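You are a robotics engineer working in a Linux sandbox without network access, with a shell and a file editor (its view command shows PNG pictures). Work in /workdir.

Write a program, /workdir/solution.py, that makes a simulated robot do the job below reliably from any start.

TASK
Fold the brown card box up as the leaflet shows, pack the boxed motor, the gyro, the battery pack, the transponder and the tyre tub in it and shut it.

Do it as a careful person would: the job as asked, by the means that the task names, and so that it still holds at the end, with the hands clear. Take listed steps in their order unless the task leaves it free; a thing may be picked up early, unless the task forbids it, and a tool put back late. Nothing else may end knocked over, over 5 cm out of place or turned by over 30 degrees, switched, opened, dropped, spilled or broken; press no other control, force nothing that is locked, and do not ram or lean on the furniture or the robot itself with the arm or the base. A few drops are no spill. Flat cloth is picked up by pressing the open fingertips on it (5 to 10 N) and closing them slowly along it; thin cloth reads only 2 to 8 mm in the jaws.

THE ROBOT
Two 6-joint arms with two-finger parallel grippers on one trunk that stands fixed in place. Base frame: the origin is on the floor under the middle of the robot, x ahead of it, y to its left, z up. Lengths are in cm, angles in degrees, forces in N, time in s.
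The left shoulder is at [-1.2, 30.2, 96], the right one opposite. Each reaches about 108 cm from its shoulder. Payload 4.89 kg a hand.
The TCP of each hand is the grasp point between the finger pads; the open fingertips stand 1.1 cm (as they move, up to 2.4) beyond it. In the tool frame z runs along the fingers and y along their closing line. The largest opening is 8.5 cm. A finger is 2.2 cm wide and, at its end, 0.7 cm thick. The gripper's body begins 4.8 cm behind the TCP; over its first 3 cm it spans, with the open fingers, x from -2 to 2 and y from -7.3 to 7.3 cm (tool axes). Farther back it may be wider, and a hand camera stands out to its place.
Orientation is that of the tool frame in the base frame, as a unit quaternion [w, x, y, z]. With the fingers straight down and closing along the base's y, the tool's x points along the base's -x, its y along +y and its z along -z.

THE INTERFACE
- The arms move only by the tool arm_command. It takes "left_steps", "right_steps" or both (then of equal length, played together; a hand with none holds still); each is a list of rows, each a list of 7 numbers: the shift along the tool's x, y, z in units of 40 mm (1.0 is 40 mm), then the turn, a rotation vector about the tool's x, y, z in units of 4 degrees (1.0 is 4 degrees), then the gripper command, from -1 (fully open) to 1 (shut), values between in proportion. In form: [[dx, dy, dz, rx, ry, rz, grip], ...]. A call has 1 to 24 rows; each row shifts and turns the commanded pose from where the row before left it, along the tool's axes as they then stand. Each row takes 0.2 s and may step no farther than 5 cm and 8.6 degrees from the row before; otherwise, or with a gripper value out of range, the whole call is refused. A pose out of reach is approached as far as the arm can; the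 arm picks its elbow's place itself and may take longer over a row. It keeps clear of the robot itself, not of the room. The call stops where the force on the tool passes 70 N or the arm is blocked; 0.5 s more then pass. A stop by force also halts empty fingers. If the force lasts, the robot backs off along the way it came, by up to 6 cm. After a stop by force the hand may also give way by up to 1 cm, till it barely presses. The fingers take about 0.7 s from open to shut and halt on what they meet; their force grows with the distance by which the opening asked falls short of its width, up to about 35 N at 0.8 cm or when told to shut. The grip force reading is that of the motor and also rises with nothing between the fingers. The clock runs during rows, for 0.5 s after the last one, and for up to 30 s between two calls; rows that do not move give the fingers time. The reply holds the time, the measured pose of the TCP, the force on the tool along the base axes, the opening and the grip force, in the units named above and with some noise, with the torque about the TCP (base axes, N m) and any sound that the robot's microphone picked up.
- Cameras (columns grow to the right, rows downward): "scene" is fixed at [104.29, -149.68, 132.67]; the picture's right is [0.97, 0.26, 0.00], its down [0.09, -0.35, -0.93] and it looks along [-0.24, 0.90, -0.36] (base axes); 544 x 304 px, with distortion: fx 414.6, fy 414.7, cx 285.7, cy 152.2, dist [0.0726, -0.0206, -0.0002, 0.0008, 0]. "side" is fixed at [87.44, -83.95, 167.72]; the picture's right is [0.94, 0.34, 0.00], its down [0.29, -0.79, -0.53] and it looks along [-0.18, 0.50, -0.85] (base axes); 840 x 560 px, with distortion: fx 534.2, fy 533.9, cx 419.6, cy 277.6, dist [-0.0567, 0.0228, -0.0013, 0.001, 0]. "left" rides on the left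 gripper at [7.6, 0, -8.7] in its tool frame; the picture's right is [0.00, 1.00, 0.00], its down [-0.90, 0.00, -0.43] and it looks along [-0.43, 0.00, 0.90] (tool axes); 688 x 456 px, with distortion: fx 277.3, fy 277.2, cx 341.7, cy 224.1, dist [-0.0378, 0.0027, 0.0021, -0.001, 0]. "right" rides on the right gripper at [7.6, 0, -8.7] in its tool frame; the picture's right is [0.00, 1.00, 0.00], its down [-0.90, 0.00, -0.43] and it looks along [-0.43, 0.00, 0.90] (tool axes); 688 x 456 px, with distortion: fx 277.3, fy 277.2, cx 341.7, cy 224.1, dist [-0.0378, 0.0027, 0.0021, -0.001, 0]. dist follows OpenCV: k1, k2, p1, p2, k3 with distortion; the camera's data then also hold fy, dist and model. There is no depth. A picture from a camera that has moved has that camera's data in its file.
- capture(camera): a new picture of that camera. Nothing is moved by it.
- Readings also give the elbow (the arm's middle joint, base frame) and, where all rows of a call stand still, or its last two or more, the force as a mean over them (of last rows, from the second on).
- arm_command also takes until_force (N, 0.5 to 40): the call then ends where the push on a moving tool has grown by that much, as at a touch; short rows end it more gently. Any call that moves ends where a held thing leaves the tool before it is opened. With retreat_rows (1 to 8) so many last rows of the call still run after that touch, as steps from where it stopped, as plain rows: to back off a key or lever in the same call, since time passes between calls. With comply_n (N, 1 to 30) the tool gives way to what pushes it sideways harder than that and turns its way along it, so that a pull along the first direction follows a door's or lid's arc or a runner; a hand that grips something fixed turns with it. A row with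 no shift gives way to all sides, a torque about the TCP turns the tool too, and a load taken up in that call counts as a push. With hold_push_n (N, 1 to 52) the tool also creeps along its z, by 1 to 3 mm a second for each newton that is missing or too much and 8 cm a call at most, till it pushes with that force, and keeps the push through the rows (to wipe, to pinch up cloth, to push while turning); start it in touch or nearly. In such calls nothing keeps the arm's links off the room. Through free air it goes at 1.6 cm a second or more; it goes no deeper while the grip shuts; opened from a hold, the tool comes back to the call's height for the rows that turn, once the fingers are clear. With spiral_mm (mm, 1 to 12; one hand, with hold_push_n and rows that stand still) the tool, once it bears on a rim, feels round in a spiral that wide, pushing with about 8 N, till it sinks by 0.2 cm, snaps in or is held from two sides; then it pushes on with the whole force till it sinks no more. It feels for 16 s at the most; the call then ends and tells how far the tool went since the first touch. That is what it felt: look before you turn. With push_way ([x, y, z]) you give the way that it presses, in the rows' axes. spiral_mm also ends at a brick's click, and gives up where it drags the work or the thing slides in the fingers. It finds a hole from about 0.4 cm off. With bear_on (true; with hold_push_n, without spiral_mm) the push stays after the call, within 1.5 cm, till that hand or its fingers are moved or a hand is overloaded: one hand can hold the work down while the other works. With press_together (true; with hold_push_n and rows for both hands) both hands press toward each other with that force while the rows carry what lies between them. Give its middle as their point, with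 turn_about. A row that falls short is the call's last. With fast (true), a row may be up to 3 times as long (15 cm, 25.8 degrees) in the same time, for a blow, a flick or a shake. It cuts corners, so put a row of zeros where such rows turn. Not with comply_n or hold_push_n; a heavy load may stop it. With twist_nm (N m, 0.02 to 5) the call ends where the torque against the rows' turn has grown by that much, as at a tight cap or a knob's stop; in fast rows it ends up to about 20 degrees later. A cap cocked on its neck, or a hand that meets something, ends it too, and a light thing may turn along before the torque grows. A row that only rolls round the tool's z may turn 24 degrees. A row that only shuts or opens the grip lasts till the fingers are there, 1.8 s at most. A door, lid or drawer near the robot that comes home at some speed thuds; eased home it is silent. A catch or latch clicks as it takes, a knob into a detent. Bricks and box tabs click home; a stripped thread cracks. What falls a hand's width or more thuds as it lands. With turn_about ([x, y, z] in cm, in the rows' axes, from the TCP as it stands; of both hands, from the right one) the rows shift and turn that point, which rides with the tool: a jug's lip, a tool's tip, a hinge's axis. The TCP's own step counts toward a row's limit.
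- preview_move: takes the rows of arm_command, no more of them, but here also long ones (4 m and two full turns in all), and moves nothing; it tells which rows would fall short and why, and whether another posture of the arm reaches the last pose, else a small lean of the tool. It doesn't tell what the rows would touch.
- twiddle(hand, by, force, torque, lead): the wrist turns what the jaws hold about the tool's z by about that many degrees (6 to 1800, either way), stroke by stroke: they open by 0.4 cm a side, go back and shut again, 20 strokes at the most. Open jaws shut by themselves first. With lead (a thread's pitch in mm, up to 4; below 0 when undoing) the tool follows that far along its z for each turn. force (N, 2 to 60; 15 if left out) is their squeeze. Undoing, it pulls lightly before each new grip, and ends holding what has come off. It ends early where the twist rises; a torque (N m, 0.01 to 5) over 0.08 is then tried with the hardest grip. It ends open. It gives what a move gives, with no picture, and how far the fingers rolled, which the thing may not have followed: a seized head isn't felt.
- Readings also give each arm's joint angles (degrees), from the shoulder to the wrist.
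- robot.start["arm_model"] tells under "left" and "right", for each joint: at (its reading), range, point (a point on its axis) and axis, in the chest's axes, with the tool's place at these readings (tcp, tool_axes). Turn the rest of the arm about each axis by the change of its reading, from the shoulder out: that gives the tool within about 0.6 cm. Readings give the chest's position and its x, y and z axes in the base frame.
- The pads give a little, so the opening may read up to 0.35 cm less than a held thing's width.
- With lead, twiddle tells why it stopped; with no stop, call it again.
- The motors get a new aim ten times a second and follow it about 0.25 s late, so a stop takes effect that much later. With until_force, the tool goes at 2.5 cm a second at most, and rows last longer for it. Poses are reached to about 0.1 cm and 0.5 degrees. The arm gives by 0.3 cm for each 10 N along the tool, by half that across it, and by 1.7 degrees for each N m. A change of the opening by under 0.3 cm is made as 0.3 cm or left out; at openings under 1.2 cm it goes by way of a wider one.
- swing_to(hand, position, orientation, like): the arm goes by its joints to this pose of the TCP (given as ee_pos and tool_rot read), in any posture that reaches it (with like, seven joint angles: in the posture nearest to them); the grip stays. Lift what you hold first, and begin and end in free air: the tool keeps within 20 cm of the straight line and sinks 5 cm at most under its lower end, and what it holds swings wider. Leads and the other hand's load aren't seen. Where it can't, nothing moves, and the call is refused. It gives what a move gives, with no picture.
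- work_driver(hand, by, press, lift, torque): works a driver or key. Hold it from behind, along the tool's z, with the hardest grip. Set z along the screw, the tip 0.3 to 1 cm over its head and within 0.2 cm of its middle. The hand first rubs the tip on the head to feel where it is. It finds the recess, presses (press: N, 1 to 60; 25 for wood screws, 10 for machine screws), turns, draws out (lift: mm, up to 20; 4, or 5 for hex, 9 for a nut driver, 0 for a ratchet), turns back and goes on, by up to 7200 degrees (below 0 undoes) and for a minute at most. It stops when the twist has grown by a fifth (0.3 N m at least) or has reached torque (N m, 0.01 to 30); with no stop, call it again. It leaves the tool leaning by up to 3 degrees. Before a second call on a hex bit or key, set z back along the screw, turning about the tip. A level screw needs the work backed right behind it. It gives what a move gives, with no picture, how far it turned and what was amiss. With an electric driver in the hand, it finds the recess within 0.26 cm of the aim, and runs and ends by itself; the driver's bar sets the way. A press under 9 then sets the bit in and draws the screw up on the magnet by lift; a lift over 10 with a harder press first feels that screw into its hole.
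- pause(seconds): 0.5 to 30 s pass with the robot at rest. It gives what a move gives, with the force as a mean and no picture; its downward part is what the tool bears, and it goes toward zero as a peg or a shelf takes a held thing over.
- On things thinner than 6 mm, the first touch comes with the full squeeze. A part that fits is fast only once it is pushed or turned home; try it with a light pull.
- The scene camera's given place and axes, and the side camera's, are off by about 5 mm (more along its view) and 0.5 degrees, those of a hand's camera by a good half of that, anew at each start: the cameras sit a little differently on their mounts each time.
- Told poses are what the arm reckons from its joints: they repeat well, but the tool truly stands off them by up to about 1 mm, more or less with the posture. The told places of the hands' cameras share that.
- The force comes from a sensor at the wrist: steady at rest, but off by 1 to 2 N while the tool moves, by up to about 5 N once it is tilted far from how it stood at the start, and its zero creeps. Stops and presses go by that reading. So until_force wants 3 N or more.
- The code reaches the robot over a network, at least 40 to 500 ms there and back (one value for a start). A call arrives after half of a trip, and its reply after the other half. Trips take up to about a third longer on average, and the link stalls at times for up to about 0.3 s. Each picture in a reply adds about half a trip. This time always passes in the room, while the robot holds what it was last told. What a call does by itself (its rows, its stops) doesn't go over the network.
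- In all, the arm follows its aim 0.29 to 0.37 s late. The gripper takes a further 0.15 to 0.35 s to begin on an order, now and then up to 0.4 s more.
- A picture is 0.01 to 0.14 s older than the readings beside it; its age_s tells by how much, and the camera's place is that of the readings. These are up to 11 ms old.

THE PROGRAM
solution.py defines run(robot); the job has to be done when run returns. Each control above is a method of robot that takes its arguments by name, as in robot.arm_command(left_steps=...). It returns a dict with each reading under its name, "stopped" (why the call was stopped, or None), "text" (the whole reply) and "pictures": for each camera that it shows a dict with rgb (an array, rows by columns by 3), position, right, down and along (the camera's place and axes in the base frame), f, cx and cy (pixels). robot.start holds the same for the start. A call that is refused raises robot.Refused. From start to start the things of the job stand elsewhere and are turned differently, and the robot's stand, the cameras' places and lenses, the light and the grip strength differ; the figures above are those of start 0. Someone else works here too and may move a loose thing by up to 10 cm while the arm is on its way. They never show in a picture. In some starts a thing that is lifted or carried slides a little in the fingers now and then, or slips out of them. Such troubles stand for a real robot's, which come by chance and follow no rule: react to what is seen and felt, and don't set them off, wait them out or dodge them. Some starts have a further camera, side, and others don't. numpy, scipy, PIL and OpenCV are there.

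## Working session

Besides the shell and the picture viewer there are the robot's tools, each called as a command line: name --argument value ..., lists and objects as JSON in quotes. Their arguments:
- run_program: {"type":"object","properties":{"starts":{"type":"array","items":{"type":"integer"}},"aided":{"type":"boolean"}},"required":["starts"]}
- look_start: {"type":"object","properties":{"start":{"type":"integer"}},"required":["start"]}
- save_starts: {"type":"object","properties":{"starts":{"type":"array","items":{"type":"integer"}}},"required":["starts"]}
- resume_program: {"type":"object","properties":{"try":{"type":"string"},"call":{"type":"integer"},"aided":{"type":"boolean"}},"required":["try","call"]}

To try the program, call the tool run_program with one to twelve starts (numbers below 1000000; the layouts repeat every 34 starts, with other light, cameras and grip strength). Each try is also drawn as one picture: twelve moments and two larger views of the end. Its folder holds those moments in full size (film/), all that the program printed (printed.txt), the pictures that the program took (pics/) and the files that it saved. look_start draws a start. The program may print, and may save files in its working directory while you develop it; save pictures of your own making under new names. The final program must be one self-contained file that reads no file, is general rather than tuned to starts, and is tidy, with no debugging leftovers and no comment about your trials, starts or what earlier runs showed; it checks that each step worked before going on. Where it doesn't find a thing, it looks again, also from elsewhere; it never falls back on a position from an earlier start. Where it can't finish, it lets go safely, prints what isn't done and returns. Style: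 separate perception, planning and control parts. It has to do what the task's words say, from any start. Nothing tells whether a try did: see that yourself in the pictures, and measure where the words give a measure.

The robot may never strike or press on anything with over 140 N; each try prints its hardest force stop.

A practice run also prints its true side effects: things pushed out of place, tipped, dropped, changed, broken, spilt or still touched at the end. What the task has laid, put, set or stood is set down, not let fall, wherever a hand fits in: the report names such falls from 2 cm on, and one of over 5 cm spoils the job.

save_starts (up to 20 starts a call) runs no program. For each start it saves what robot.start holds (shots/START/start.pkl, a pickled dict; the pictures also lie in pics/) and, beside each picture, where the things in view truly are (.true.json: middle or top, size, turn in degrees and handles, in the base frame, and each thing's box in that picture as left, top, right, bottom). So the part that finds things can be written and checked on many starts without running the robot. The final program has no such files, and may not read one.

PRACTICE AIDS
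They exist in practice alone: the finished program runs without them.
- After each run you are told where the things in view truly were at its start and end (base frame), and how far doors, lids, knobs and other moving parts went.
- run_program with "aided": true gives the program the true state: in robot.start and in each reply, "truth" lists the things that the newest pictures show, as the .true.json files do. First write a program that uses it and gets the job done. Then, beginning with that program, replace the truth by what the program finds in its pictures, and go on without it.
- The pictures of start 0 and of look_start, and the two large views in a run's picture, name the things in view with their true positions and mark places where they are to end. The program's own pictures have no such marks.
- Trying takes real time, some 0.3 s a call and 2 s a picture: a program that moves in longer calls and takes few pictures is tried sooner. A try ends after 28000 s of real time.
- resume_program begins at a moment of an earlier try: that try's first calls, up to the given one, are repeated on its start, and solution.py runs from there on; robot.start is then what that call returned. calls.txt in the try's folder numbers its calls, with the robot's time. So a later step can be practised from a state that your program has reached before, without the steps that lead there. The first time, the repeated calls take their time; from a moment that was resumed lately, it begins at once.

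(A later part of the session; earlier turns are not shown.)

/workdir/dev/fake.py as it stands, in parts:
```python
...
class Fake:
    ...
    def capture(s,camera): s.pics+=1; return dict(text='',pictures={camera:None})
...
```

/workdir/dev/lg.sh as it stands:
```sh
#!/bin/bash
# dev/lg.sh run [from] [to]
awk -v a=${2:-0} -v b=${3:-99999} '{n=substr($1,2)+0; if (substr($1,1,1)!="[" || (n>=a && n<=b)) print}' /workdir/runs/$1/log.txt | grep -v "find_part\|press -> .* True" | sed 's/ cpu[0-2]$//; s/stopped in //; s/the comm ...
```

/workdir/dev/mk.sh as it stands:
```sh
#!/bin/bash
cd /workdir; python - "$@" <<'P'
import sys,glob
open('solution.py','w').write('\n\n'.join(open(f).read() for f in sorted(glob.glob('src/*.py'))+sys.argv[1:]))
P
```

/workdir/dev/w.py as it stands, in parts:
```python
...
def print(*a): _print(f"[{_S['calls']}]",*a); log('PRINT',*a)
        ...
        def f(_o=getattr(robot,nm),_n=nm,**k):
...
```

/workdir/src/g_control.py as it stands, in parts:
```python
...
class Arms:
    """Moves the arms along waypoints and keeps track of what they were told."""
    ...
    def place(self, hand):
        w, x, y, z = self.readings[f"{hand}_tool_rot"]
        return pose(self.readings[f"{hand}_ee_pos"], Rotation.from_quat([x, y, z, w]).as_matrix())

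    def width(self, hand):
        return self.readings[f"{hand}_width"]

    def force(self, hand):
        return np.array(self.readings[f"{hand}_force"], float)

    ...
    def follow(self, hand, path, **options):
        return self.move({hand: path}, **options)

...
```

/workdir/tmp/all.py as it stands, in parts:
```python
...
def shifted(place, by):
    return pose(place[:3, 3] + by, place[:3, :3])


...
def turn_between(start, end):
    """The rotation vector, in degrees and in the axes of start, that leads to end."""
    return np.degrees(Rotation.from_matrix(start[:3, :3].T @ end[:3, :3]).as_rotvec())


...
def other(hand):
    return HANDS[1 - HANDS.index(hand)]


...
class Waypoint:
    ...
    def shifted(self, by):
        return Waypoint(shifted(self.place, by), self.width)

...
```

```bash
cd /workdir; cat src/e_strokes.py
```

```text
# ======================================================================================
# Planning: the strokes that fold the card, in the box's frame
# ======================================================================================

RAMP = 6.0
ROW_TIME, SETTING_TIME = 0.2, 2.6
FREE_HEIGHT = 10.0


def dwell(point, seconds=0.8):
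    """The hand stays at the point till the fingers have followed, or a crease has taken its set."""
    return [point] * round(seconds / ROW_TIME)


class Crease:
    """The upright plane across a crease, with coordinates (out from the crease, up from the table)."""

    def __init__(self, name, length):
        self.origin, self.outward, self.length = PANELS[name].hinge * (1, 1, 0), PANELS[name].outward, length

    def face(self, angle, radius):
        """The point of the panel's outer face at this radius."""
        return np.array([radius * cos(angle) + CREASE_HEIGHT * sin(angle),
                         CREASE_HEIGHT * (1 - cos(angle)) + radius * sin(angle)])

    def pad(self, point, lean=RAMP, width=OPEN, finger=1):
        """The end of the outer (1) or inner (-1) finger's pad at a point, with the hand leaning outward."""
        return fingertip_at(self.origin + point[0] * self.outward + point[1] * Z,
                            -Z * cos(lean) - self.outward * sin(lean), self.outward, width, finger)

    def shut_fingers(self, point, lean):
        """The middle of the shut fingers' end at a point, with their flat side toward the crease."""
        return fingertip_at(self.origin + point[0] * self.outward + point[1] * Z,
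                            -Z * cos(lean) - self.outward * sin(lean), np.cross(self.outward, Z), 0.0)

    def lift(self, bite=0.4, to=52.0):
        """The pad, pressed on the edge that lies on the table, takes it up by friction; then it leaves the edge."""
        angles = np.linspace(0, to, 9)[1:]
        return ([self.pad(self.face(angle, self.length - depth)) for angle, depth in zip(angles, [bite] + [0.5] * 7)],
                [self.pad(self.face(angle, self.length + 0.9)) for angle in (to - 10, to / 2)])

    def behind(self, angle, lean=RAMP, width=OPEN, ahead=0.2, overlap=1.4):
        """The pad lies behind the raised panel: at first on its edge, then with its end on the face."""
        if angle >= 90 - lean:
            return self.pad(self.face(angle, self.length - overlap), lean, width)
        point = self.face(angle, self.length) - overlap * np.array([sin(lean), cos(lean)]) - (ahead, 0)
        return self.pad((point[0], max(point[1], 0.25 + 0.8 * sin(lean))), lean, width)

    def push_over(self, to):
        """The pad pushes the raised panel over and lets it spring back."""
        def behind(angle):
            return self.behind(angle, width=np.interp(angle, (90, 120), (OPEN, 4.0)))

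        over = [behind(angle) for angle in np.linspace(10, to, int(to / 8))]
        back = [behind(angle) for angle in np.linspace(to, 60, 6)[1:]]
        clear = self.pad(self.face(55, self.length + 1.0))
        return [self.behind(10, ahead=-0.8), *over, *dwell(over[-1], SETTING_TIME), *back, clear, clear.shifted(6 * Z)]


def ear_stroke(side, end, to=163.0):
    """One finger backs the side while the other sweeps the ear round and pinches it to the side."""
    sign, way = SIDES[side], ENDS[end]
    reach, height = 3.8, 3.2
    apex = np.array([sign * (SIDE_X + 0.25), way * EAR_Y, height])

    def jaws(angle, off=0.0, wider=0.0):
        half = (180 - angle) / 2
        inside = -sign * X * sin(half) - way * Y * cos(half)
        depth = reach * cos(half) - PAD_HALF_WIDTH - CREASE_HEIGHT * sin(half) - off
        return fingertip_at(apex + depth * inside, -Z, np.cross(Z, inside),
                            min(OPEN, 2 * reach * sin(half) + CARD * cos(half) + wider))

    start = jaws(0, off=3.4)
    sweep = [jaws(angle) for angle in np.linspace(0, to, 17)]
    back = [jaws(angle) for angle in (135, 110)] + [jaws(90, off=0.6, wider=2.5)]
    rise = (FREE_HEIGHT - height) * Z
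    return [start.shifted(rise), start, *sweep, *dwell(sweep[-1], SETTING_TIME), *back, back[-1].shifted(rise)]


FRONT_CREASE = Crease("front", TOP_Y - WALL_Y + CREASE_HEIGHT)


def roll_over_stroke(start=10.0):
    """One finger stands the front wall up, and the other turns the inner wall down over the ears."""
    wall = TOP_Y - WALL_Y

    def jaws(roll):
        outer = FRONT_CREASE.face(90, wall - np.interp(roll, (90, 160), (1.2, 4.1)))
        crease = (CREASE_HEIGHT + wall) * Y[:2] + (INNER_Y - TOP_Y) * heading(90 + min(roll, 90))[:2]
        inner = crease + FRONT_CREASE.face(90 + roll, np.interp(roll, (110, 150), (3.7, 4.25))) - (0, CREASE_HEIGHT)
        span = inner - outer
        return FRONT_CREASE.pad(outer, bearing((-span[0], span[1])), np.linalg.norm(span))

    stand_up = [FRONT_CREASE.behind(angle, np.interp(angle, (40, 88), (30, 48)), overlap=1.2)
                for angle in np.linspace(start, 88, 10)]
    return [FRONT_CREASE.behind(start, 30, ahead=-2.0), *stand_up, *(jaws(roll) for roll in (55, *range(70, 151, 10)))]


def pinch_stroke():
    """The pads reach down to the floor and draw the inner wall's edge along it till its tabs stand over their slots."""
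    return [point for out, height, lean, width in (
        (0.25, 1.5, 0, 3.6), (0.25, 0.35, 0, 3.6), (0.15, 0.35, 0, 2.6), (0.2, 0.5, 4, 2.0),
        (0.3, 0.8, 7, 1.1), (0.3, 1.0, 4, 0.0), (0.2, 1.05, 0, 0.0))
        for point in dwell(FRONT_CREASE.pad((out, height), lean, width))]


BACK_CREASE = Crease("back", FLAP_Y - WALL_Y + CREASE_HEIGHT)
TUCKING_BACK = 84.0


def lid_point(back, lid, radius):
    """The point of the lid's outer face at this radius from its crease, in the plane of the back crease."""
    return (LID_Y - WALL_Y) * heading(back)[:2] + BACK_CREASE.face(back + lid, radius)


def on_lid(back, lid, radius, off=0.0, lean=50.0):
    """The open hand leans back, with the end of its upper finger on the lid."""
    angle = back + lid
    off += FINGER_THICKNESS * max(0.0, sin(angle + lean))
    return BACK_CREASE.pad(lid_point(back, lid, radius) + off * heading(angle - 90)[:2], lean,
                           np.interp(angle, (16, 70), (0.0, OPEN)), finger=-1)


def astride_lid(back, slope):
    """One finger backs the back wall while the other bears on the lid; slope is how far the lid has turned in all."""
    behind = BACK_CREASE.face(back, WALL_HEIGHT - 1.1)
    spans = np.array([lid_point(back, slope - back, radius) - behind for radius in np.linspace(6, 9, 31)])
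    span = [np.interp(OPEN, np.linalg.norm(spans, axis=1), part) for part in spans.T]
    return BACK_CREASE.pad(behind, bearing((-span[0], span[1])))


def lower_lid_stroke():
    start = on_lid(8, 0, 12.8, off=0.6)
    rise = [on_lid(back, 4, np.interp(back, (56, 86), (12.6, 10.5))) for back in np.linspace(16, 86, 8)]
    over = [on_lid(90, lid, radius) for lid, radius in ((10, 9.9), (20, 8.8), (30, 7.7), (38, 7.6))]
    return [start.shifted(5 * Y + 9 * Z), start.shifted(3 * Y + 0.5 * Z), start, *rise, *over,
            astride_lid(90, 136), astride_lid(90, 145)]


def flap_point(back, lid, flap, radius):
    """The point of the flap's outer face at this radius from its crease, in the plane of the back crease."""
    return ((LID_Y - WALL_Y) * heading(back) + (FLAP_Y - LID_Y) * heading(back + lid))[:2] + BACK_CREASE.face(
        back + lid + flap, radius)


def lid_lift_stroke(flap, to=55.0):
    """The fingers take the lid by its flap and lift it, a little taut, so that the back crease gives."""
    def holding(angle, width=0.0):
        slope = angle + flap - 0.2 * angle
        tip = (FLAP_Y - WALL_Y + min(0.12, angle / 30)) * heading(angle) + 1.8 * heading(slope)
        return fingertip_at(BACK_CREASE.origin + tip[0] * Y + (tip[1] + CREASE_HEIGHT) * Z,
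                            -Y * cos(slope) - Z * sin(slope), Y, width)

    rest = sprung_back(to)
    return [holding(0, 4.0).drawn_back(5.0).shifted(4 * Z), holding(0, 4.0).drawn_back(4.0), holding(0, 4.0),
            *dwell(holding(0)), *(holding(angle) for angle in np.linspace(0, to, 8)), holding((to + rest) / 2),
            holding(rest), *dwell(holding(rest, 4.0)), holding(rest, 4.0).drawn_back(6.0)]


def on_flap(slope, flap, radius, lean, off=0.0):
    """The shut fingers, leaning forward, with their inner edge on the flap's outer face."""
    edge = flap_point(TUCKING_BACK, slope - TUCKING_BACK, flap, radius) + off * heading(slope + flap - 90)[:2]
    return FRONT_CREASE.shut_fingers(np.array([-2 * WALL_Y - edge[0], edge[1]]) + PAD_HALF_WIDTH * heading(-lean)[:2], lean)


def on_front_wall(lean):
    return FRONT_CREASE.shut_fingers((0.1, 5.5), lean)


def tuck_strokes(lean):
    """The paths of the hand that lowers the lid and, in step, of that which leaves the front wall to tuck the flap in."""
    hold, back = on_front_wall(lean), TUCKING_BACK
    ready, tucked = on_flap(156, 42, 3.3, lean, off=1.3), on_flap(167, 105, 2.1, lean)
    waiting, away = ready.shifted(-2.5 * Y), tucked.shifted(3 * Z - 5 * Y)
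    shares = np.linspace(0.25, 1, 4)
    rows = [(90, 145, hold.shifted(0.6 * Z)), (90, 145, hold.shifted(Z - 5 * Y)), (90, 145, waiting),
            (88, 150, waiting), (back, 157, waiting), (back, 157, ready)]
    rows += [(back, 157, on_flap(156, flap, radius, lean))
             for flap, radius in zip(np.linspace(53, 107, 6), np.linspace(3.3, 2.8, 6))]
    rows += [(back, 157 + 12 * share, on_flap(156 + 11 * share, 107 - 2 * share, 2.8 - 0.7 * share, lean)) for share in shares]
    rows += [(back + 3 * share, 169 + 6 * share, tucked.shifted(-2.5 * share ** 2 * Y)) for share in shares]
    rows += [(87, 175, away), (89, 178, away), (90, 183, away), (90, 183, away)]
    leave = [astride_lid(90, 181).shifted(0.6 * Y + up * Z) for up in (0.6, 6)]
    return [astride_lid(*row[:2]) for row in rows] + leave, [row[2] for row in rows] + [away] * 2


@dataclass(eq=False)
class Step:
    """A step of the leaflet: one hand holds a panel down while the other folds another with the stroke.

    passes are folds that the card goes through on the way, result those at which it should come to rest, and
    outcomes all at which it may. With a crease, the panel is first lifted off the table by its edge, under a
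    push of press. pinch is a stroke that follows till the tabs lock, and again the step to take after a half success.
    looks is how many pictures it takes to be sure of the result.
    """
    title: str
    panel: str
    stroke: list
    passes: list
    result: dict
    outcomes: list = None
    tolerance: float = 13.0
    held: str = "floor"
    crease: Crease = None
    press: float = 9.0
    wide: float = 0.8
    pace: float = 0.6
    pinch: list = ()
    again: "Step" = None
    looks: int = 1

    def __post_init__(self):
        self.outcomes = self.outcomes or [{self.panel: angle} for angle in range(-34 if "ear" in self.panel else 0, 114, 2)]

    @cached_property
    def path(self):
        if not self.crease:
            return [*self.stroke, *self.pinch]
        return [*(self.crease.pad((self.crease.length + self.wide, height)) for height in (FREE_HEIGHT, 0.7)),
                *itertools.chain(*self.crease.lift()), *self.stroke, *self.pinch]

    def is_done(self, folds):
        return all(abs(folds[name] - angle) < self.tolerance for name, angle in self.result.items() if name in folds)


def edge_fold(title, name, length, to, result, **options):
    crease = Crease(name, length)
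    passes = [{name: angle} for angle in (0, 90, min(to, 155))]
    return Step(title, name, crease.push_over(to), passes, result, crease=crease, **options)


def side_step(side):
    def folds(angle):
        return {side: angle, **{f"{side} {end} ear": np.interp(angle, (66, 80), (0, -29)) for end in ENDS}}

    return edge_fold(f"fold the {side} side up", side, SIDE_EDGE - SIDE_X, 166, folds(84),
                     outcomes=[folds(angle) for angle in range(0, 100, 2)])


def ear_step(side, end):
    ear = f"{side} {end} ear"
    passes = [{side: 88, ear: angle} for angle in (0, 90, 130, 163)]
    return Step(f"turn the {ear} in", ear, ear_stroke(side, end), passes, {ear: 93}, pace=0.5)


def locking_step():
    def folds(*rows):
        return [dict(zip(("front", "top", "inner"), row)) for row in rows]

    locked, = folds((90, 83, 96))
    outcomes = folds(*((front, top, 0) for front in range(0, 90, 11) for top in (15, 48, 81)),
                     *((87, 97, inner) for inner in (10, 25, 40, 55)), (25, 40, 70), (50, 70, 55))
    again = roll_over_stroke(35)
    step = Step("roll the front wall over the ears", "front", [again[0].shifted(FREE_HEIGHT * Z), *again],
                folds((50, 81, 0), (90, 80, 4), (90, 90, 50)), {**locked, **dict.fromkeys(SIDES, 90)},
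                outcomes, pace=0.5, pinch=pinch_stroke())
    return replace(step, stroke=roll_over_stroke(), crease=FRONT_CREASE, press=10.0, wide=3.0, again=step)


FOLDING = [
    *(side_step(side) for side in SIDES),
    *(ear_step(side, end) for end in ENDS for side in SIDES),
    edge_fold("crease the top of the front wall", "top", INNER_END - TOP_Y, 156, {"top": 81}, press=6.0),
    locking_step(),
    *(edge_fold(f"fold the {side} wing up", f"{side} wing", WING_EDGE - WING_X, 178, {f"{side} wing": 95}, held="lid")
      for side in SIDES),
    edge_fold("fold the flap up", "flap", FLAP_END - FLAP_Y, 108, {"flap": 55}, held="lid"),
]
RAISING = Step("raise the lid", "back", lid_lift_stroke(55), [{"back": angle} for angle in (0, 30, 55)], {"back": 16},
               tolerance=7.0, held="top", pace=1.2)
SHUT = {"back": 88, "lid": 94, "flap": 84}
LID_STATES = [
    *({"back": 87, "lid": lid, "flap": 89} for lid in range(70, 93, 2)),
    *({"back": back, "lid": lid, "flap": 55} for back in range(12, 44, 2) for lid in (0, 4, 8)),
    *({"back": back, "lid": lid, "flap": 55} for back in range(44, 55, 2) for lid in range(0, 57, 2)),
]
SHUTTING = Step("shut the box", "back", lower_lid_stroke(), [], SHUT, [SHUT, *LID_STATES],
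                tolerance=7.5, held="top", pace=0.8, looks=2)
CLOSING = [RAISING, SHUTTING]
WALL_LEANS = (25, 15, 35)
HOLD_SPOTS = {"floor": list(itertools.product((-5, 0, 5), (-3.5, 0, 3.5))),
              "lid": list(itertools.product((-4, 0, 4), (16, 19, 22)))}
```

```bash
cd /workdir; grep "TXT" runs/078_start26/log.txt | cut -c1-330 | head -3; for r in 32:108:131 33:66:159 23:95:116 23:245:268 11:94:118 31:290:314; do IFS=: read a b c <<<$r; echo "--- $a"; W=150 dev/lg.sh 078_start$a $b $c | grep "feel_level\|meet_edge\|press\|lift_edge\|take_up\|survey\|STOP" | grep -v "TROUBLE" ; W=150 dev/lg.sh 078_start$a $b $c | grep fold_state | tail -1; done
```

```text
[311 829s] TXT heard: click, click
[362 944s] TXT right hand out of reach, approached as far as the arm can: row 3 (row 3: the arm would meet the robot's body; short by 1.4 cm and 2.0 degrees) [14.9, 13.9, 0.0, 93.0, 98.8, 98.1, -44.4] [39.6, -8.2, 0.0, 126.4, 34.5, 108.7, 5.9]
[409 1055s] TXT right hand out of reach, approached as far as the arm can: row 3 (row 3: the arm would meet the robot's body; short by 0.8 cm and 1.0 degrees) [14.7, 14.0, 0.0, 92.7, 98.3, 98.0, -44.5] [40.0, -7.9, 0.0, 126.2, 36.1, 108.5, 5.2]
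--- 32
[108 318s] take_up -> right rolled True hold [-4.14  4.99  2.8 ] lean 45
[111 324s] feel_level -> -0.084
[119 339s] press -> right False want 9.0 got 11.1
[130 375s] fold_state -> {right: 6, right front ear: 0, right back ear: 0} n2 truth {}
--- 33
[66 179s] take_up -> right rolled False hold [5.   4.79 2.95] lean 32
[70 185s] feel_level -> None
[78 198s] press -> right False want 7.0 got 4.6
[91 234s] survey -> boxerr [-0.13  0.22] 0.2 at (52.6,15.5,95) boxed motor err [0.06 0.12] -1; gyro err [-0.33 -0.05] -1; battery pack err [-0.21 -0.2
[91 234s] take_up ======== fold the left side up
[104 271s] take_up -> right rolled False hold [5.   4.79 2.95] lean 32
[107 276s] feel_level -> -0.130
[110 281s] meet_edge -> z1.33 out -12.91 F 9.8 3.4
[112 287s] lift_edge -> felt [-0.86  0.  ] False
[128 338s] survey -> boxerr [-0.07  0.24] 0.2 at (52.7,15.5,95) boxed motor err [0.06 0.12] -1; gyro err [-0.33 -0.05] -1; battery pack err [-0.21 -0.
[128 338s] take_up ======== fold the left side up
[139 375s] take_up -> right rolled False hold [5.   4.79 2.95] lean 32
[142 380s] feel_level -> -0.209
[144 383s] meet_edge -> z1.24 out -12.92 F 11.4 5.0
[146 389s] lift_edge -> felt [-0.79  0.  ] False
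[158 429s] fold_state -> {left: 2, left front ear: 0, left back ear: 0} n2 truth {}
--- 23
[96 246s] feel_level -> -0.094
[100 254s] meet_edge -> z1.38 out 33.82 F 9.5 0.0
[102 260s] lift_edge -> felt [-0.02 -0.  ] False
[115 304s] fold_state -> {right: 6, right front ear: 0, right back ear: 0} n2 truth {right side: 3, left back ear: -26}
--- 23
[247 674s] take_up -> right rolled False hold [0.   4.79 2.74] lean 32
[250 679s] feel_level -> -0.074
[258 692s] press -> right False want 6.0 got 5.1
[267 716s] fold_state -> {top: 8} n2 truth {right side: 82, right front ear: 93, right back ear: 93, left front ear: 93, wall top: 1, left back ear: 9
--- 11
[95 273s] take_up -> left rolled True hold [-4.14  4.99  2.8 ] lean 45
[98 278s] feel_level -> 0.0059
[106 292s] press -> left False want 9.0 got 10.4
[117 327s] fold_state -> {right: 4, right front ear: 0, right back ear: 0} n2 truth {left side: 83, left back ear: -25, left front ear: -25}
--- 31
[290 790s] take_up -> left rolled True hold [ 4.   14.71  2.95] lean 32
[293 795s] feel_level -> 0.0521
[297 801s] meet_edge -> z1.51 out -23.69 F 9.3 2.0
[299 807s] lift_edge -> felt [-0.66  0.  ] False
[313 859s] fold_state -> {left wing: 0} n2 truth {right back ear: 94, right side: 90, wall top: 83, right front ear: 90, inner wall: 96, front wall: 9
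```

```bash
cd /workdir; ls runs/078_start33 | head; sed -n 66,80p runs/078_start33/calls.txt | cut -c1-260; cat src/c_arm.py | sed -n 150,221p; grep -n "def fingertip_at" -A14 src/*.py
```

```text
calls.txt
film
film.png
log.txt
pics
printed.txt
solution.py
truth.jsonl
66 178.9 s arm_command
67 180.2 s arm_command
68 181.6 s arm_command
69 183.8 s arm_command
70 185.4 s arm_command
71 186.7 s arm_command
72 188.5 s arm_command
73 190.0 s arm_command
74 191.6 s arm_command
75 193.3 s arm_command
76 194.9 s arm_command
77 196.4 s arm_command
78 198.0 s arm_command
79 201.1 s arm_command
80 203.3 s arm_command
    links += [(elbow + at * inward, 6.4) for at in (0.0, 6.0, 12.5, 18.7)]
    links += [(elbow + share * (shoulder - elbow) + SHOULDER_SHIFT * inward, 6.2) for share in (0.2, 0.4, 0.6, 0.8, 1.0)]
    links += [(shoulder, 8.0), (shoulder - 10 * Z, 8.0)]
    return (np.concatenate([gripper, np.stack([centre for centre, _ in links], 1)], 1),
            np.concatenate([radii, [radius for _, radius in links]]))


def block(place, low, high):
    """A cuboid given by two corners in the axes of place: its middle's pose and its half sizes."""
    low, high = np.asarray(low, float), np.asarray(high, float)
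    return place @ pose((low + high) / 2), np.abs(high - low) / 2


def block_clearance(balls, blocks):
    """For each posture, the least distance between its balls and the blocks."""
    centres, radii = balls
    least = np.full(len(centres), np.inf)
    for place, half in blocks:
        outside = np.maximum(np.abs((centres - place[:3, 3]) @ place[:3, :3]) - half, 0)
        least = np.minimum(least, (np.sqrt((outside ** 2).sum(-1)) - radii).min(1))
    return least


def ball_clearance(balls, others):
    """For each posture, the least distance between its balls and all postures of the others."""
    centres, radii = balls
    far, far_radii = others[0].reshape(-1, 3), np.tile(others[1], len(others[0]))
    least = []
    for part in np.array_split(centres, 1 + centres.size * len(far) // 6_000_000):
        squares = (part ** 2).sum(-1)[..., None] + (far ** 2).sum(-1) - 2 * part @ far.T
        least.append(((np.sqrt(np.maximum(squares, 0)) - far_radii).min(2) - radii).min(1))
    return np.concatenate(least)


@dataclass
class Room:
    """The table's frame has its origin at a front corner, x along the front edge and y toward the wall."""
    table: np.ndarray
    leaflet: np.ndarray

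    LENGTH, DEPTH, WALL = 100.0, 50.0, 50.2
    LEAFLET_SIZE, LEAFLET_LEAN = (42.0, 30.4), 18.0

    @property
    def top(self):
        return self.table[2, 3]

    def inside(self, points):
        """How far points lie inside the rim of the table top."""
        x, y, _ = np.moveaxis(carry(np.linalg.inv(self.table), points), -1, 0)
        return np.minimum(np.minimum(x, self.LENGTH - x), np.minimum(y, self.DEPTH - y))

    def fixtures(self):
        width, height = self.LEAFLET_SIZE
        sheet = self.leaflet @ pose(np.zeros(3), turn(X, -self.LEAFLET_LEAN))
        return [block(self.table, (-150, self.WALL, -100), (250, self.WALL + 50, 200)),
                block(sheet, (-width / 2, 0, 0), (width / 2, 15, height))]

    def slab(self):
        return block(self.table, (0, 0, -4), (self.LENGTH, self.DEPTH, 0))

    def clearance(self, balls):
        """The least distance of each posture from the wall, the leaflet, the table and the robot itself."""
        centres, radii = balls
        above_table = 3 * ((centres[:, FINGER_BALLS:, 2] - radii[FINGER_BALLS:]).min(1) - self.top)
        chest = [block(np.eye(4), (-11, -57, 60), (20, 57, 79.8))]
        ends = [0, 1, CAMERA_BALL]
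        own_shoulder = np.linalg.norm(centres[:, ends, None] - centres[:, None, -3:], axis=-1) - radii[ends, None] - radii[-3:]
        return np.minimum.reduce([above_table, block_clearance(balls, self.fixtures()), own_shoulder.min((1, 2)) - 1.5,
                                  block_clearance((centres[:, :-2], radii[:-2]), chest)])


src/c_arm.py:50:def fingertip_at(point, along, closing, width, finger=0):
src/c_arm.py-51-    """Puts the end of one pad (finger 1 or -1), or the middle between them (0), at a point."""
src/c_arm.py-52-    rotation = frame(along, closing)
src/c_arm.py-53-    return Waypoint(pose(point - rotation @ [0, finger * width / 2, tip_length(width)], rotation), width)
src/c_arm.py-54-
src/c_arm.py-55-
src/c_arm.py-56-def refined_together(paths, step, angle):
src/c_arm.py-57-    """Paths of one length, with waypoints added in step so that none lies farther than step or angle from the last."""
src/c_arm.py-58-    results = [[path[0]] for path in paths]
src/c_arm.py-59-    for index in range(len(paths[0]) - 1):
src/c_arm.py-60-        legs = [path[index:index + 2] for path in paths]
src/c_arm.py-61-        count = int(np.max([np.divide(gap(start.place, end.place), (step, angle)) for start, end in legs]) - 1e-6) + 1
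src/c_arm.py-62-        for result, (start, end) in zip(results, legs):
src/c_arm.py-63-            result += [Waypoint(blend(start.place, end.place, share), start.width + share * (end.width - start.width))
src/c_arm.py-64-                       for share in np.arange(1, count) / count] + [end]
```

```bash
cd /workdir; grep -h "lift_edge ->" runs/078_start*/log.txt | sed 's/.*felt \[ *//; s/\] / /; s/cpu.*//' | awk '{v=($1*$1>$2*$2)?$1:$2; printf "%.2f%s ", v, substr($3,1,1)} END{print ""}'; cat > dev/e20.py <<'E'
def run(robot):
    np.set_printoptions(precision=2, suppress=True)
    arms=Arms(robot); hand=HAND
    P=arms.place(hand); out=P[:3,1]*(1,1,0); out/=np.linalg.norm(out)
    if np.dot(P[:3,2],out)>0: out=-out
    def box():
        r=robot.capture(camera='side' if 'side' in robot.start['pictures'] or SIDE else 'scene')
        T={t['name']:t for t in r['truth']}
        b=T['brown card box']; return np.round(b['centre'],2),b['yaw'],{k[15:]:round(t['now'],1) for k,t in T.items() if 'now' in t and abs(t['now'])>.3 and abs(t['now'])<80}
    print(box())
    robot.capture(camera=hand)
    for k in range(16):
        arms.follow(hand,[arms.aim[hand].shifted(-0.12*out)],step=0.15,wait=3)
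        Q=arms.place(hand); f=arms.force(hand)
        print(f"{k} d{(Q-P)[:3,3]@out:.2f} z{Q[2,3]-74:.2f} turn{turn_between(P,Q)} F{f@out:.1f} {f[2]:.1f} w{arms.width(hand)} other {arms.force(other(hand))}")
        if k%5==0 : robot.capture(camera=hand); print(box())
        if f@out>16: break
    robot.capture(camera=hand)
E
(echo "HAND='right'; SIDE=False"; cat dev/e20.py) > tmp/e.py; dev/mk.sh tmp/e.py
```

```text
0.20T 0.13T -0.03T 0.00T 0.20T 0.08F 0.10T 0.17T 0.25T 0.01T 0.00T 0.19T 0.00T -0.08T -0.06T 0.28F -0.17T -0.10T 0.11T -0.02F -0.03T 0.01T -0.07T -0.04T -0.16T -0.02T 0.06T -0.10F -0.08T 0.26T 0.15T -0.16T -0.24T 0.19T -0.00T 0.20T 0.05T 0.20T -0.27T 0.12T -0.07T 0.26T -0.31T 0.07T 0.13T 0.16F 0.14T 0.12T 0.17F -0.09F -0.03F 0.23T 0.03T 0.03T 0.24T -0.66F 0.29T -0.05T -0.02T 0.11T 0.16T -0.03T -0.19T 0.32T -0.20T -0.05T -0.86F -0.79F -0.15T -0.10F 0.07T 0.08T 0.12T -0.14F 0.08T 
```

resume_program --try "078_start33" --call 108 --aided true

```text
start 33: the program ran to its end; ended at 285 s after 9 calls; force stops 0; side effects: parcel is still touched; picture: runs/079_start33/film.png
truly, at the start (base frame, cm): brown card box middle [76.3, -32.4, 74.1], turned 66.0 degrees; boxed motor middle [89.8, -58.8, 75.2], turned -60.0 degrees; brown card box inside top [76.2, -32.3, 74.3], turned 66.0 degrees; gyro middle [105.5, -42.9, 75.0], turned 43.0 degrees; battery pack middle [111.1, -51.5, 75.2], turned -173.0 degrees; transponder middle [66.3, 5.6, 75.0], turned 25.0 degrees; tyre tub middle [47.7, -7.3, 75.1], turned 32.0 degrees; brown card box right lid wing middle [63.0, -14.0, 74.1], turned to 0.0 degrees (shut 90.0, open 0.0); brown card box lid flap middle [50.5, -20.6, 74.1], turned to 0.0 degrees (shut 90.0, open 0.0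); brown card box left back ear middle [62.2, -39.4, 74.1], turned to 0.0 degrees (shut 90.0, open 0.0); brown card box left lid wing middle [53.7, -34.3, 74.1], turned to 0.0 degrees (shut 90.0, open 0.0); brown card box right back ear middle [72.3, -17.1, 74.1], turned to 0.0 degrees (shut 90.0, open 0.0); brown card box lid middle [58.6, -24.3, 74.1], turned to -0.0 degrees (shut 90.0, open 0.0); brown card box left side middle [71.3, -43.5, 74.1], turned to 0.0 degrees (shut 90.0, open 0.0); card box leaflet middle [89.8, -9.1, 88.5], turned -45.0 degrees; brown card box back wall middle [67.2, -28.2, 74.1], turned to -0.0 degrees (shut 90.0, open 0.0)
truly, at the end (base frame, cm): brown card box middle [72.5, -29.5, 74.1], turned 50.0 degrees; boxed motor middle [89.8, -58.8, 75.2], turned -60.0 degrees; brown card box inside top [72.4, -29.4, 74.3], turned 50.0 degrees; gyro middle [105.5, -42.9, 75.0], turned 43.0 degrees; battery pack middle [111.1, -51.5, 75.2], turned -173.0 degrees; transponder middle [66.3, 5.6, 75.0], turned 25.0 degrees; tyre tub middle [47.1, 3.9, 75.1], turned 32.0 degrees; brown card box left side middle [64.6, -38.9, 74.2], turned to 0.5 degrees (shut 90.0, open 0.0); brown card box back wall middle [64.9, -23.1, 74.1], turned to 0.1 degrees (shut 90.0, open 0.0); brown card box right side middle [80.4, -20.2, 74.2], turned to 0.4 degrees (shut 90.0, open 0.0); brown card box right back ear middle [72.8, -13.8, 74.2], turned to 0.4 degrees (shut 90.0, open 0.0); brown card box left front ear middle [72.2, -45.3, 74.2], turned to -0.0 degrees (shut 90.0, open 0.0); brown card box left back ear middle [57.0, -32.4, 74.2], turned to 0.4 degrees (shut 90.0, open 0.0); brown card box front wall middle [80.1, -36.0, 74.2], turned to 0.1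 degrees (shut 90.0, open 0.0); brown card box lid middle [57.7, -17.0, 74.2], turned to -0.1 degrees (shut 90.0, open 0.0); brown card box right front ear middle [88.0, -26.7, 74.2], turned to -0.0 degrees (shut 90.0, open 0.0)
truly, parts that move: brown card box right lid wing turns from 90 (shut) to 0 (open) degrees: 0 at the start, 0 to 0.1 on the way, 0.1 at the end; brown card box lid flap turns from 90 (shut) to 0 (open) degrees: 0 at the start, 0 to 0 on the way, 0 at the end; brown card box left back ear turns from 90 (shut) to 0 (open) degrees: 0 at the start, 0 to 0.4 on the way, 0.4 at the end; brown card box left lid wing turns from 90 (shut) to 0 (open) degrees: 0 at the start, 0 to 0.1 on the way, 0.1 at the end; brown card box right back ear turns from 90 (shut) to 0 (open) degrees: 0 at the start, 0 to 0.4 on the way, 0.4 at the end; brown card box lid turns from 90 (shut) to 0 (open) degrees: -0 at the start, -0.1 to -0 on the way, -0.1 at the end; brown card box left side turns from 90 (shut) to 0 (open) degrees: 0 at the start, 0 to 0.5 on the way, 0.5 at the end; brown card box back wall turns from 90 (shut) to 0 (open) degrees: -0 at the start, -0 to 0.1 on the way, 0.1 at the end
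(array([ 72.5, -29.5,  74.1]), 50.0, {'left side': 0.5, 'right side': 0.4, 'right back ear': 0.4, 'left back ear': 0.4})
0 d-0.00 z1.35 turn[-0.35  0.36 -0.23] F7.2 1.6 w8.51 other [-4.1  2.6 27.5]
(array([ 72.5, -29.5,  74.1]), 50.0, {'left side': 0.5, 'right side': 0.4, 'right back ear': 0.4, 'left back ear': 0.4})
1 d-0.02 z1.34 turn[-0.46  0.41 -0.13] F9.0 2.1 w8.55 other [-3.9  2.5 27. ]
2 d-0.03 z1.30 turn[-0.71  0.38 -0.13] F13.1 2.6 w8.55 other [-3.4  2.5 26.9]
3 d-0.04 z1.29 turn[-1.    0.26  0.14] F17.6 3.2 w8.55 other [-3.2  2.7 27.2]
```

```bash
cd /workdir; cat > dev/e20.py <<'E'
def run(robot):
    np.set_printoptions(precision=2, suppress=True)
    arms=Arms(robot); hand=HAND
    P=arms.place(hand); out=P[:3,1]*(1,1,0); out/=np.linalg.norm(out)
    if np.dot(P[:3,2],out)>0: out=-out
    def box():
        r=robot.capture(camera=hand)
        T={t['name']:t for t in r['truth']}
        b=T['brown card box']; return np.round(b['centre'],2),b['yaw'],{k[15:]:round(t['now'],1) for k,t in T.items() if 'now' in t and abs(t['now'])>.3 and abs(t['now'])<80}
    print(box(),arms.force(hand)@out,arms.force(hand)[2])
    for k,d in enumerate(STEPS):
        arms.follow(hand,[arms.aim[hand].shifted(-d*out)],step=0.15,wait=3)
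        Q=arms.place(hand); f=arms.force(hand)
        print(f"{k} d{(Q-P)[:3,3]@out:.2f} z{Q[2,3]-74:.2f} turn{turn_between(P,Q)} F{f@out:.1f} {f[2]:.1f} w{arms.width(hand)} other {arms.force(other(hand))}")
        if f@out>18: break
    print(box())
E
(echo "HAND='right'; STEPS=[.3,.3,.2,.15,.15,.15,.15,.15,.15,.15]"; cat dev/e20.py) > tmp/e.py; dev/mk.sh tmp/e.py
```

```text
(no output)
```

resume_program --try "078_start32" --call 112 --aided true

```text
start 32: the program ran to its end; ended at 341 s after 10 calls; force stops 0; side effects: parcel is still touched; parcel right side is still touched; picture: runs/080_start32/film.png
truly, at the start (base frame, cm): brown card box middle [79.0, -34.7, 74.1], turned 32.0 degrees; boxed motor middle [89.4, -57.6, 75.2], turned 105.0 degrees; brown card box inside top [78.9, -34.5, 74.3], turned 32.0 degrees; gyro middle [103.1, -47.1, 75.0], turned -84.0 degrees; battery pack middle [110.8, -49.8, 75.2], turned 105.0 degrees; transponder middle [54.9, 4.8, 75.0], turned -128.0 degrees; tyre tub middle [58.4, -0.5, 75.1], turned -140.0 degrees; brown card box lid flap middle [64.0, -10.5, 74.1], turned to 0.0 degrees (shut 90.0, open 0.0); brown card box left back ear middle [63.4, -32.7, 74.1], turned to 0.0 degrees (shut 90.0, open 0.0); brown card box left side middle [68.6, -41.1, 74.1], turned to 0.0 degrees (shut 90.0, open 0.0); brown card box lid middle [68.7, -18.2, 74.1], turned to 0.0 degrees (shut 90.0, open 0.0); brown card box left lid wing middle [59.1, -23.8, 74.1], turned to 0.0 degrees (shut 90.0, open 0.0); brown card box right lid wing middle [78.0, -12.0, 74.1], turned to 0.0 degrees (shut 90.0, open 0.0); card box leaflet middle [89.8, -9.1, 88.5], turned -45.0 degrees; brown card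 box left front ear middle [73.9, -49.6, 74.1], turned to -0.0 degrees (shut 90.0, open 0.0); brown card box back wall middle [73.7, -26.2, 74.1], turned to -0.0 degrees (shut 90.0, open 0.0)
truly, at the end (base frame, cm): brown card box middle [66.2, -31.5, 74.1], turned 31.0 degrees; boxed motor middle [89.4, -57.6, 75.2], turned 105.0 degrees; brown card box inside top [66.1, -31.4, 74.3], turned 31.0 degrees; gyro middle [103.1, -47.1, 75.0], turned -84.0 degrees; battery pack middle [110.8, -49.8, 75.2], turned 105.0 degrees; transponder middle [54.9, 4.8, 75.0], turned -128.0 degrees; tyre tub middle [65.8, 10.3, 75.1], turned -140.0 degrees; brown card box right side middle [76.7, -25.3, 74.2], turned to 1.3 degrees (shut 90.0, open 0.0); brown card box back wall middle [61.1, -22.9, 74.1], turned to 0.2 degrees (shut 90.0, open 0.0); brown card box left side middle [57.6, -36.6, 76.7], turned to 83.0 degrees (shut 90.0, open 0.0); brown card box left back ear middle [51.6, -29.0, 76.5], turned to -26.8 degrees (shut 90.0, open 0.0); brown card box right back ear middle [71.6, -16.7, 74.2], turned to 0.3 degrees (shut 90.0, open 0.0); brown card box right front ear middle [81.8, -33.8, 74.2], turned to -0.0 degrees (shut 90.0, open 0.0); brown card box front wall middle [71.3, -40.1, 74.2], turned to 0.0 degrees (shut 90.0, open 0.0); brown card box lid middle [56.2, -14.8, 74.2], turned to -0.1 degrees (shut 90.0, open 0.0); brown card box left front ear middle [61.5, -45.6, 76.5], turned to -26.8 degrees (shut 90.0, open 0.0)
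truly, parts that move: brown card box lid flap turns from 90 (shut) to 0 (open) degrees: 0 at the start, 0 to 0 on the way, 0 at the end; brown card box left back ear turns from 90 (shut) to 0 (open) degrees: 0 at the start, -37.4 to 1.3 on the way, -26.8 at the end; brown card box left side turns from 90 (shut) to 0 (open) degrees: 0 at the start, -2.4 to 146.5 on the way, 83 at the end; brown card box lid turns from 90 (shut) to 0 (open) degrees: 0 at the start, -0.1 to 0 on the way, -0.1 at the end; brown card box left lid wing turns from 90 (shut) to 0 (open) degrees: 0 at the start, 0 to 0.1 on the way, 0.1 at the end; brown card box right lid wing turns from 90 (shut) to 0 (open) degrees: 0 at the start, 0 to 0.1 on the way, 0 at the end; brown card box left front ear turns from 90 (shut) to 0 (open) degrees: -0 at the start, -37.5 to -0 on the way, -26.8 at the end; brown card box back wall turns from 90 (shut) to 0 (open) degrees: -0 at the start, -0 to 0.2 on the way, 0.2 at the end
(array([ 66.4, -31.3,  74.1]), 31.0, {'left back ear': -26.8, 'left front ear': -26.8}) -0.6154110552556781 3.8
0 d-0.20 z1.45 turn[0.15 0.04 0.16] F1.2 3.1 w8.53 other [-4.4  2.3 27.9]
1 d-0.57 z1.46 turn[ 0.1  -0.06 -0.  ] F1.4 3.2 w8.53 other [-4.3  2.  27.9]
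2 d-0.68 z1.44 turn[0.15 0.04 0.16] F4.3 2.5 w8.53 other [-4.5  1.9 27.9]
3 d-0.70 z1.43 turn[ 0.26 -0.01 -0.  ] F8.4 1.4 w8.55 other [-5.5  0.7 28. ]
4 d-0.75 z1.43 turn[0.41 0.03 0.1 ] F12.2 0.3 w8.55 other [-6.3  0.4 27.9]
5 d-0.83 z1.44 turn[ 0.51 -0.04  0.25] F14.7 0.5 w8.55 other [-6.8 -0.5 28.5]
6 d-0.88 z1.50 turn[ 0.61 -0.09  0.25] F16.2 0.6 w8.55 other [-6.7 -0.2 28.4]
7 d-0.97 z1.47 turn[0.73 0.1  0.36] F19.1 1.1 w8.55 other [-9.7 -1.6 28.5]
(array([ 66.2, -31.5,  74.1]), 31.0, {'right side': 1.3, 'left back ear': -26.8, 'left front ear': -26.8})
```

```bash
cd /workdir; W=230 dev/lg.sh 078_start32 296 440 | grep -v "check_place\|survey\|TROUBLE\|meet_edge\|feel_level" | awk '!/fold_state/ || (++n%4==0)'; echo; W=230 dev/lg.sh 078_start11 296 372 | grep -v "check_place\|survey\|TROUBLE\|meet_edge\|feel_level" | awk '!/fold_state/ || (++n%4==0)'
```

```text
[301 880s] take_up -> right rolled False hold [5.   1.29 2.95] lean 32
[309 898s] lift_edge -> felt [ 0.   -0.19] True
[312 912s] STOP row 5 (right hand): the held thing left the tool; {right: ([-2.,  0.,  3.])}
[317 927s] grip -> right 3.6 got 3.64
[320 940s] grip -> right 3.6 got 3.68
[323 953s] grip -> right 3.6 got 3.68
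[324 955s] grip -> right 8.5 got 8.48
[325 958s] pinch_home -> False
[333 982s] fold_state -> {front: 50, top: 70, inner: 55} n2 truth {right side: 86, right front ear: 88, right back ear: 92, inner wall: 36, wall top: 77, front wall: 52, left front ear: 88}
[333 982s] PRINT Mishap: the card has not stayed as it should on trying to roll the front wall over the ears.
[337 991s] take_up ======== roll the front wall over the ears
[349 1025s] take_up -> right rolled False hold [0.   5.22 2.52] lean 45
[354 1048s] grip -> right 3.6 got 3.6
[357 1060s] grip -> right 3.6 got 3.6
[360 1073s] grip -> right 3.6 got 3.6
[361 1075s] grip -> right 8.5 got 8.53
[362 1078s] pinch_home -> False
[370 1102s] fold_state -> {front: 50, top: 70, inner: 55} n2 truth {right side: 86, right front ear: 88, inner wall: 36, right back ear: 92, wall top: 76, front wall: 52, left front ear: 88}
[370 1102s] PRINT Mishap: the card has not stayed as it should on trying to roll the front wall over the ears.
[374 1111s] take_up ======== roll the front wall over the ears
[384 1144s] take_up -> right rolled False hold [0.   5.22 2.52] lean 45
[389 1166s] grip -> right 3.6 got 3.64
[392 1178s] grip -> right 3.6 got 3.64
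[395 1191s] grip -> right 3.6 got 3.6
[396 1194s] grip -> right 8.5 got 8.48
[397 1196s] pinch_home -> False
[405 1220s] fold_state -> {front: 88, top: 81, inner: 0} n2 truth {right side: 89, right front ear: 90, wall top: 76, right back ear: 92, inner wall: 93, front wall: 89, left front ear: 90}
[405 1220s] PRINT Mishap: the card has not stayed as it should on trying to roll the front wall over the ears.
[409 1230s] take_up ======== roll the front wall over the ears
[419 1263s] take_up -> right rolled False hold [0.   5.22 2.52] lean 45
[424 1285s] TXT heard: click, click
[424 1285s] grip -> right 3.6 got 3.64
[425 1288s] pinch_home -> True
[430 1300s] check_fold -> boxerr [ 0.12 -0.04] 0.1
[430 1300s] take_up ======== fold the left wing up

[299 823s] take_up -> left rolled False hold [0.   5.22 2.52] lean 45 cpu14
[309 844s] lift_edge -> felt [-0.  0.] True
[311 856s] STOP row 24 (left hand): the held thing left the tool; {left: ([-1., -1.,  5.])}
[313 859s] STOP row 7 (left hand): the held thing left the tool; {left: ([-1., -1.,  2.])}
[318 873s] grip -> left 3.6 got 3.59
[321 885s] grip -> left 3.6 got 3.59
[324 897s] grip -> left 3.6 got 3.67
[325 899s] grip -> left 8.5 got 8.53
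[326 901s] pinch_home -> False
[334 921s] fold_state -> {front: 50, top: 70, inner: 55} n2 truth {right back ear: 92, right side: 86, left back ear: 91, right front ear: 88, inner wall: 38, left side: 86}
[334 921s] PRINT Mishap: the card has not stayed as it should on trying to roll the front wall over the ears.
[340 936s] take_up ======== roll the front wall over the ears
[351 961s] take_up -> left rolled False hold [0.   5.22 2.52] lean 45
[353 972s] STOP row 16 (left hand): the held thing left the tool; {left: ([ 2.,  0., -0.])}
[358 987s] grip -> left 3.6 got 3.57
[361 999s] grip -> left 3.6 got 3.63
[364 1013s] TXT heard: click, click
[364 1013s] grip -> left 3.6 got 3.63
[365 1015s] pinch_home -> True
[370 1025s] check_fold -> boxerr [ 0.17 -0.03] -0.1
[370 1025s] take_up ======== fold the left wing up
```

```bash
cd /workdir; for r in runs/066_* runs/068_* runs/070_* runs/078_*; do echo "$(basename $r) $(awk '/======== roll/{on=1} /======== fold the left wing/{on=0} on&&/take_up ->/{printf "%s%s h(%s %s) ", substr($5,1,1), substr($7,1,1), $9,$10} on&&/lift_edge ->/{printf "felt%s%s%s ", $6,$7,$8} on&&/grip -> .* 3.6 /{printf "p "} on&&/click/{printf "C"} on&&/check_fold ->/{printf "%s%s%s %s", $6,$7,$8,$9}' $r/log.txt)"; done | cut -c1-200
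```

```text
066_start0 rF h([5. 1.29) felt[0.-0.43] Cp [-0.23-0.38]0.6 cpu0
066_start1 rF h([1.12 4.15) felt[-0.-0.12]cpu0 Cp [0.13-0.04] 0.0
066_start15 rF h([5. 1.29) felt[0.0.14]cpu0 Cp [0.010.02]-0.4 cpu0
066_start18 rF h([0. 5.22) felt[0.0.04]cpu0 Cp [-0.120.01]-0.2 cpu0
066_start2 rF h([5. 1.29) felt[-0.-0.17]cpu0 p Cp [-0.12-0.03]0.4 cpu0
066_start3 
066_start5 rF h([5. 1.29) felt[0.-0.09] Cp [0.04-0.01] 0.1
066_start7 rF h([1.12 4.15) felt[0.-0.03] Cp [0.04-0.13] 0.3
066_start8 rF h([0. 5.22) felt[0.0.11]cpu0 Cp [0.020.06]0.5 cpu0
066_start9 rF h([1.12 4.15) felt[-0.0.14]cpu0 p p p rF h([0. 5.22) Cp [-0.060.09]0.2 cpu0
068_start0 rF h([0. 5.22) felt[0.-0.45] Cp [-0.24-0.3] 0.7
068_start10 rF h([0. 5.22) felt[0.-0.03] Cp [-0.17-0.04]-0.5 cpu0
068_start11 lF h([0. 5.22) felt[-0.-0.16]cpu0 p p Cp [0.14-0.11] 0.1
068_start12 rF h([1.12 4.15) felt[0.-0.12] Cp [0.040.07]0.3 cpu0
068_start13 rF h([1.12 4.15) felt[0.-0.05] Cp [-0.060.12]-0.6 cpu0
068_start20 lF h([1.12 4.15) felt[-0.0.37]cpu0 Cp [0.110.24]0.2 cpu0
068_start26 lF h([-5. 1.29) felt[0.0.07]cpu0 Cp [0.130.08]-0.7 cpu0
068_start3 rF h([1.12 4.15) felt[0.-0.11] Cp [0.09-0.12] 0.0
068_start6 rF h([5. 1.29) felt[0.-0.1] Cp [-0.05-0.08]-0.2 cpu0
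068_start7 rF h([5. 1.29) felt[0.-0.] Cp [0.03-0.07] -0.4
070_start14 rF h([1.12 4.15) felt[0.-0.17] p p Cp [-0.01-0.08]-0.4 cpu0
070_start16 rF h([1.12 4.15) felt[-0.-0.15]cpu0 p Cp [0.040.03]-0.1 cpu0
070_start17 rF h([1.12 4.15) felt[-0.-0.16]cpu0 Cp [0.02-0.1 ]
070_start19 rF h([5. 1.29) felt[-0.0.22]cpu0 Cp [0.030.17]-0.3 cpu0
070_start21 rF h([5. 1.29) rF h([0. 5.22) felt[0.-0.19] Cp [0.080.07]-0.2 cpu0
070_start22 rF h([1.12 4.15) felt[0.-0.07] Cp [0.110.03]0.3 cpu0
070_start23 rF h([1.12 4.15) felt[0.-0.23] Cp [0.1-0.08] 0.4
070_start24 rF h([5. 1.29) felt[0.0.15]cpu0 Cp [0.070.15]0.5 cpu0
070_start25 lF h([1.12 4.15) felt[-0.0.03]cpu0 Cp [-0.02-0.07]-0.1 cpu0
070_start27 rF h([1.12 4.15) felt[0.-0.04] Cp [0.040.02]0.1 cpu0
070_start29 rF h([1.12 4.15) felt[-0.-0.02]cpu0 Cp [-0.07-0.] -0.3
070_start45 lF h([0. 5.22) felt[-0.-0.2]cpu0 Cp [0.1-0.24] -0.4
078_start11 lF h([0. 5.22) felt[-0.0.]True p p p lF h([0. 5.22) p p Cp [0.17-0.03] -0.1
078_start19 rF h([0. 5.22) felt[0.0.17]True Cp [0.090.24]-0.3 cpu0
078_start22 rF h([5. 1.29) felt[0.-0.06] Cp [0.09-0.04] 0.2
078_start23 rF h([1.12 4.15) felt[-0.-0.07]True Cp [0.02-0.12] 0.9
078_start24 rF h([0. 5.22) felt[0.0.26]True Cp [-0.030.21]0.4 cpu0
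078_start26 lF h([-5. 1.29) felt[0.0.05]True Cp [0.20.22]-0.5 cpu0
078_start29 rF h([5. 1.29) felt[0.-0.07] Cp [0.04-0.04] 0.4
078_start30 rF h([5. 1.29) felt[0.0.12]True Cp [0.060.12]0.5 cpu0
078_start31 rF h([5. 1.29) felt[-0.0.24]True Cp [0.10.21]-0.0 cpu0
078_start32 rF h([5. 1.29) felt[0.-0.19] p p p rF h([0. 5.22) p p p rF h([0. 5.22) p p p rF h([0. 5.22) Cp [0.12-0.04] 0.1
078_start33 rF h([5. 1.29) felt[-0.0.08]True Cp [-0.040.13]-0.5 cpu0
```

```bash
cd /workdir; cat dev/rs.sh; sed -n 1,75p src/b_box.py
```

```text
#!/bin/bash
cd /workdir/dev; python res.py "$@" && ./mk.sh dev/w.py dev/_res.py $EXTRA
# ======================================================================================
# Model of the box and of the parts
# ======================================================================================
# The box's frame lies on the table under the middle of its floor: y points to the lid and
# x to the right side. Panels are given as they lie in the flat blank.

CARD = 0.3
CREASE_HEIGHT = CARD / 2
SIDE_X, SIDE_EDGE = 9.65, 14.8
EAR_Y, EAR_END = 7.07, 13.05
WALL_Y, WALL_HEIGHT = 7.4, 5.12
TOP_Y, INNER_Y, INNER_END = 12.5, 13.2, 18.2
LID_Y, FLAP_Y, FLAP_END = 12.52, 26.3, 30.6
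WING_X, WING_EDGE = 9.2, 13.6


@dataclass
class Panel:
    """The panel hangs on its parent by a crease through hinge and lies beyond it toward outward."""
    parent: str
    hinge: np.ndarray
    outward: np.ndarray
    outline: list

    @cached_property
    def axis(self):
        return np.cross(self.outward, Z)

    @cached_property
    def rim(self):
        """Points along the outline, halfway through the card, with the outline's direction at each."""
        return border([(x, y, CREASE_HEIGHT) for x, y in self.outline], 0.6)

    @cached_property
    def free_rim(self):
        points, directions = self.rim
        free = (points - self.hinge) @ self.outward > 0.6
        return points[free], directions[free]

    @cached_property
    def dots(self):
        """Points spread over the panel."""
        corners = np.float32(self.outline)
        spans = [np.linspace(low + 0.3, high - 0.3, 2 + int((high - low) / 3.5))
                 for low, high in zip(corners.min(0), corners.max(0))]
        return np.array([(x, y, CREASE_HEIGHT) for x, y in itertools.product(*spans)
                         if cv2.pointPolygonTest(corners, (float(x), float(y)), True) > 0.2])


def box_panels():
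    def panel(parent, x, y, outward, outline):
        return Panel(parent, np.array([x, y, CREASE_HEIGHT]), outward, outline)

    def strip(half_width, start, end, end_half_width=None):
        last = end_half_width or half_width
        return [(-half_width, start), (half_width, start), (last, end), (-last, end)]

    panels = {
        "floor": panel(None, 0, 0, X, strip(SIDE_X, -WALL_Y, WALL_Y)),
        "front": panel("floor", 0, -WALL_Y, -Y, strip(SIDE_X, -WALL_Y, -TOP_Y)),
        "top": panel("front", 0, -TOP_Y, -Y, strip(9.35, -TOP_Y, -INNER_Y)),
        "inner": panel("top", 0, -INNER_Y, -Y, strip(9.35, -INNER_Y, -INNER_END, 9.1)),
        "back": panel("floor", 0, WALL_Y, Y, strip(SIDE_X, WALL_Y, LID_Y)),
        "lid": panel("back", 0, LID_Y, Y, strip(WING_X, LID_Y, FLAP_Y)),
        "flap": panel("lid", 0, FLAP_Y, Y, strip(8.8, FLAP_Y, FLAP_END, 7.6)),
    }
    for side, sign in SIDES.items():
        panels[side] = panel("floor", sign * SIDE_X, 0, sign * X, [
            (sign * x, y) for x, y in ((SIDE_X, -EAR_Y), (SIDE_EDGE, -EAR_Y), (SIDE_EDGE, EAR_Y), (SIDE_X, EAR_Y))])
        for end, way in ENDS.items():
            panels[f"{side} {end} ear"] = panel(side, sign * SIDE_X, way * EAR_Y, way * Y, [
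                (sign * x, way * y) for x, y in ((10.1, EAR_Y), (14.7, EAR_Y), (14.55, 11.1), (13.4, EAR_END),
                                                 (10.1, EAR_END))])
        panels[f"{side} wing"] = panel("lid", sign * WING_X, 21, sign * X, [
            (sign * x, y) for x, y in ((WING_X, 12.9), (11.7, 14.5), (WING_EDGE, 17.8), (WING_EDGE, 24.05),
```

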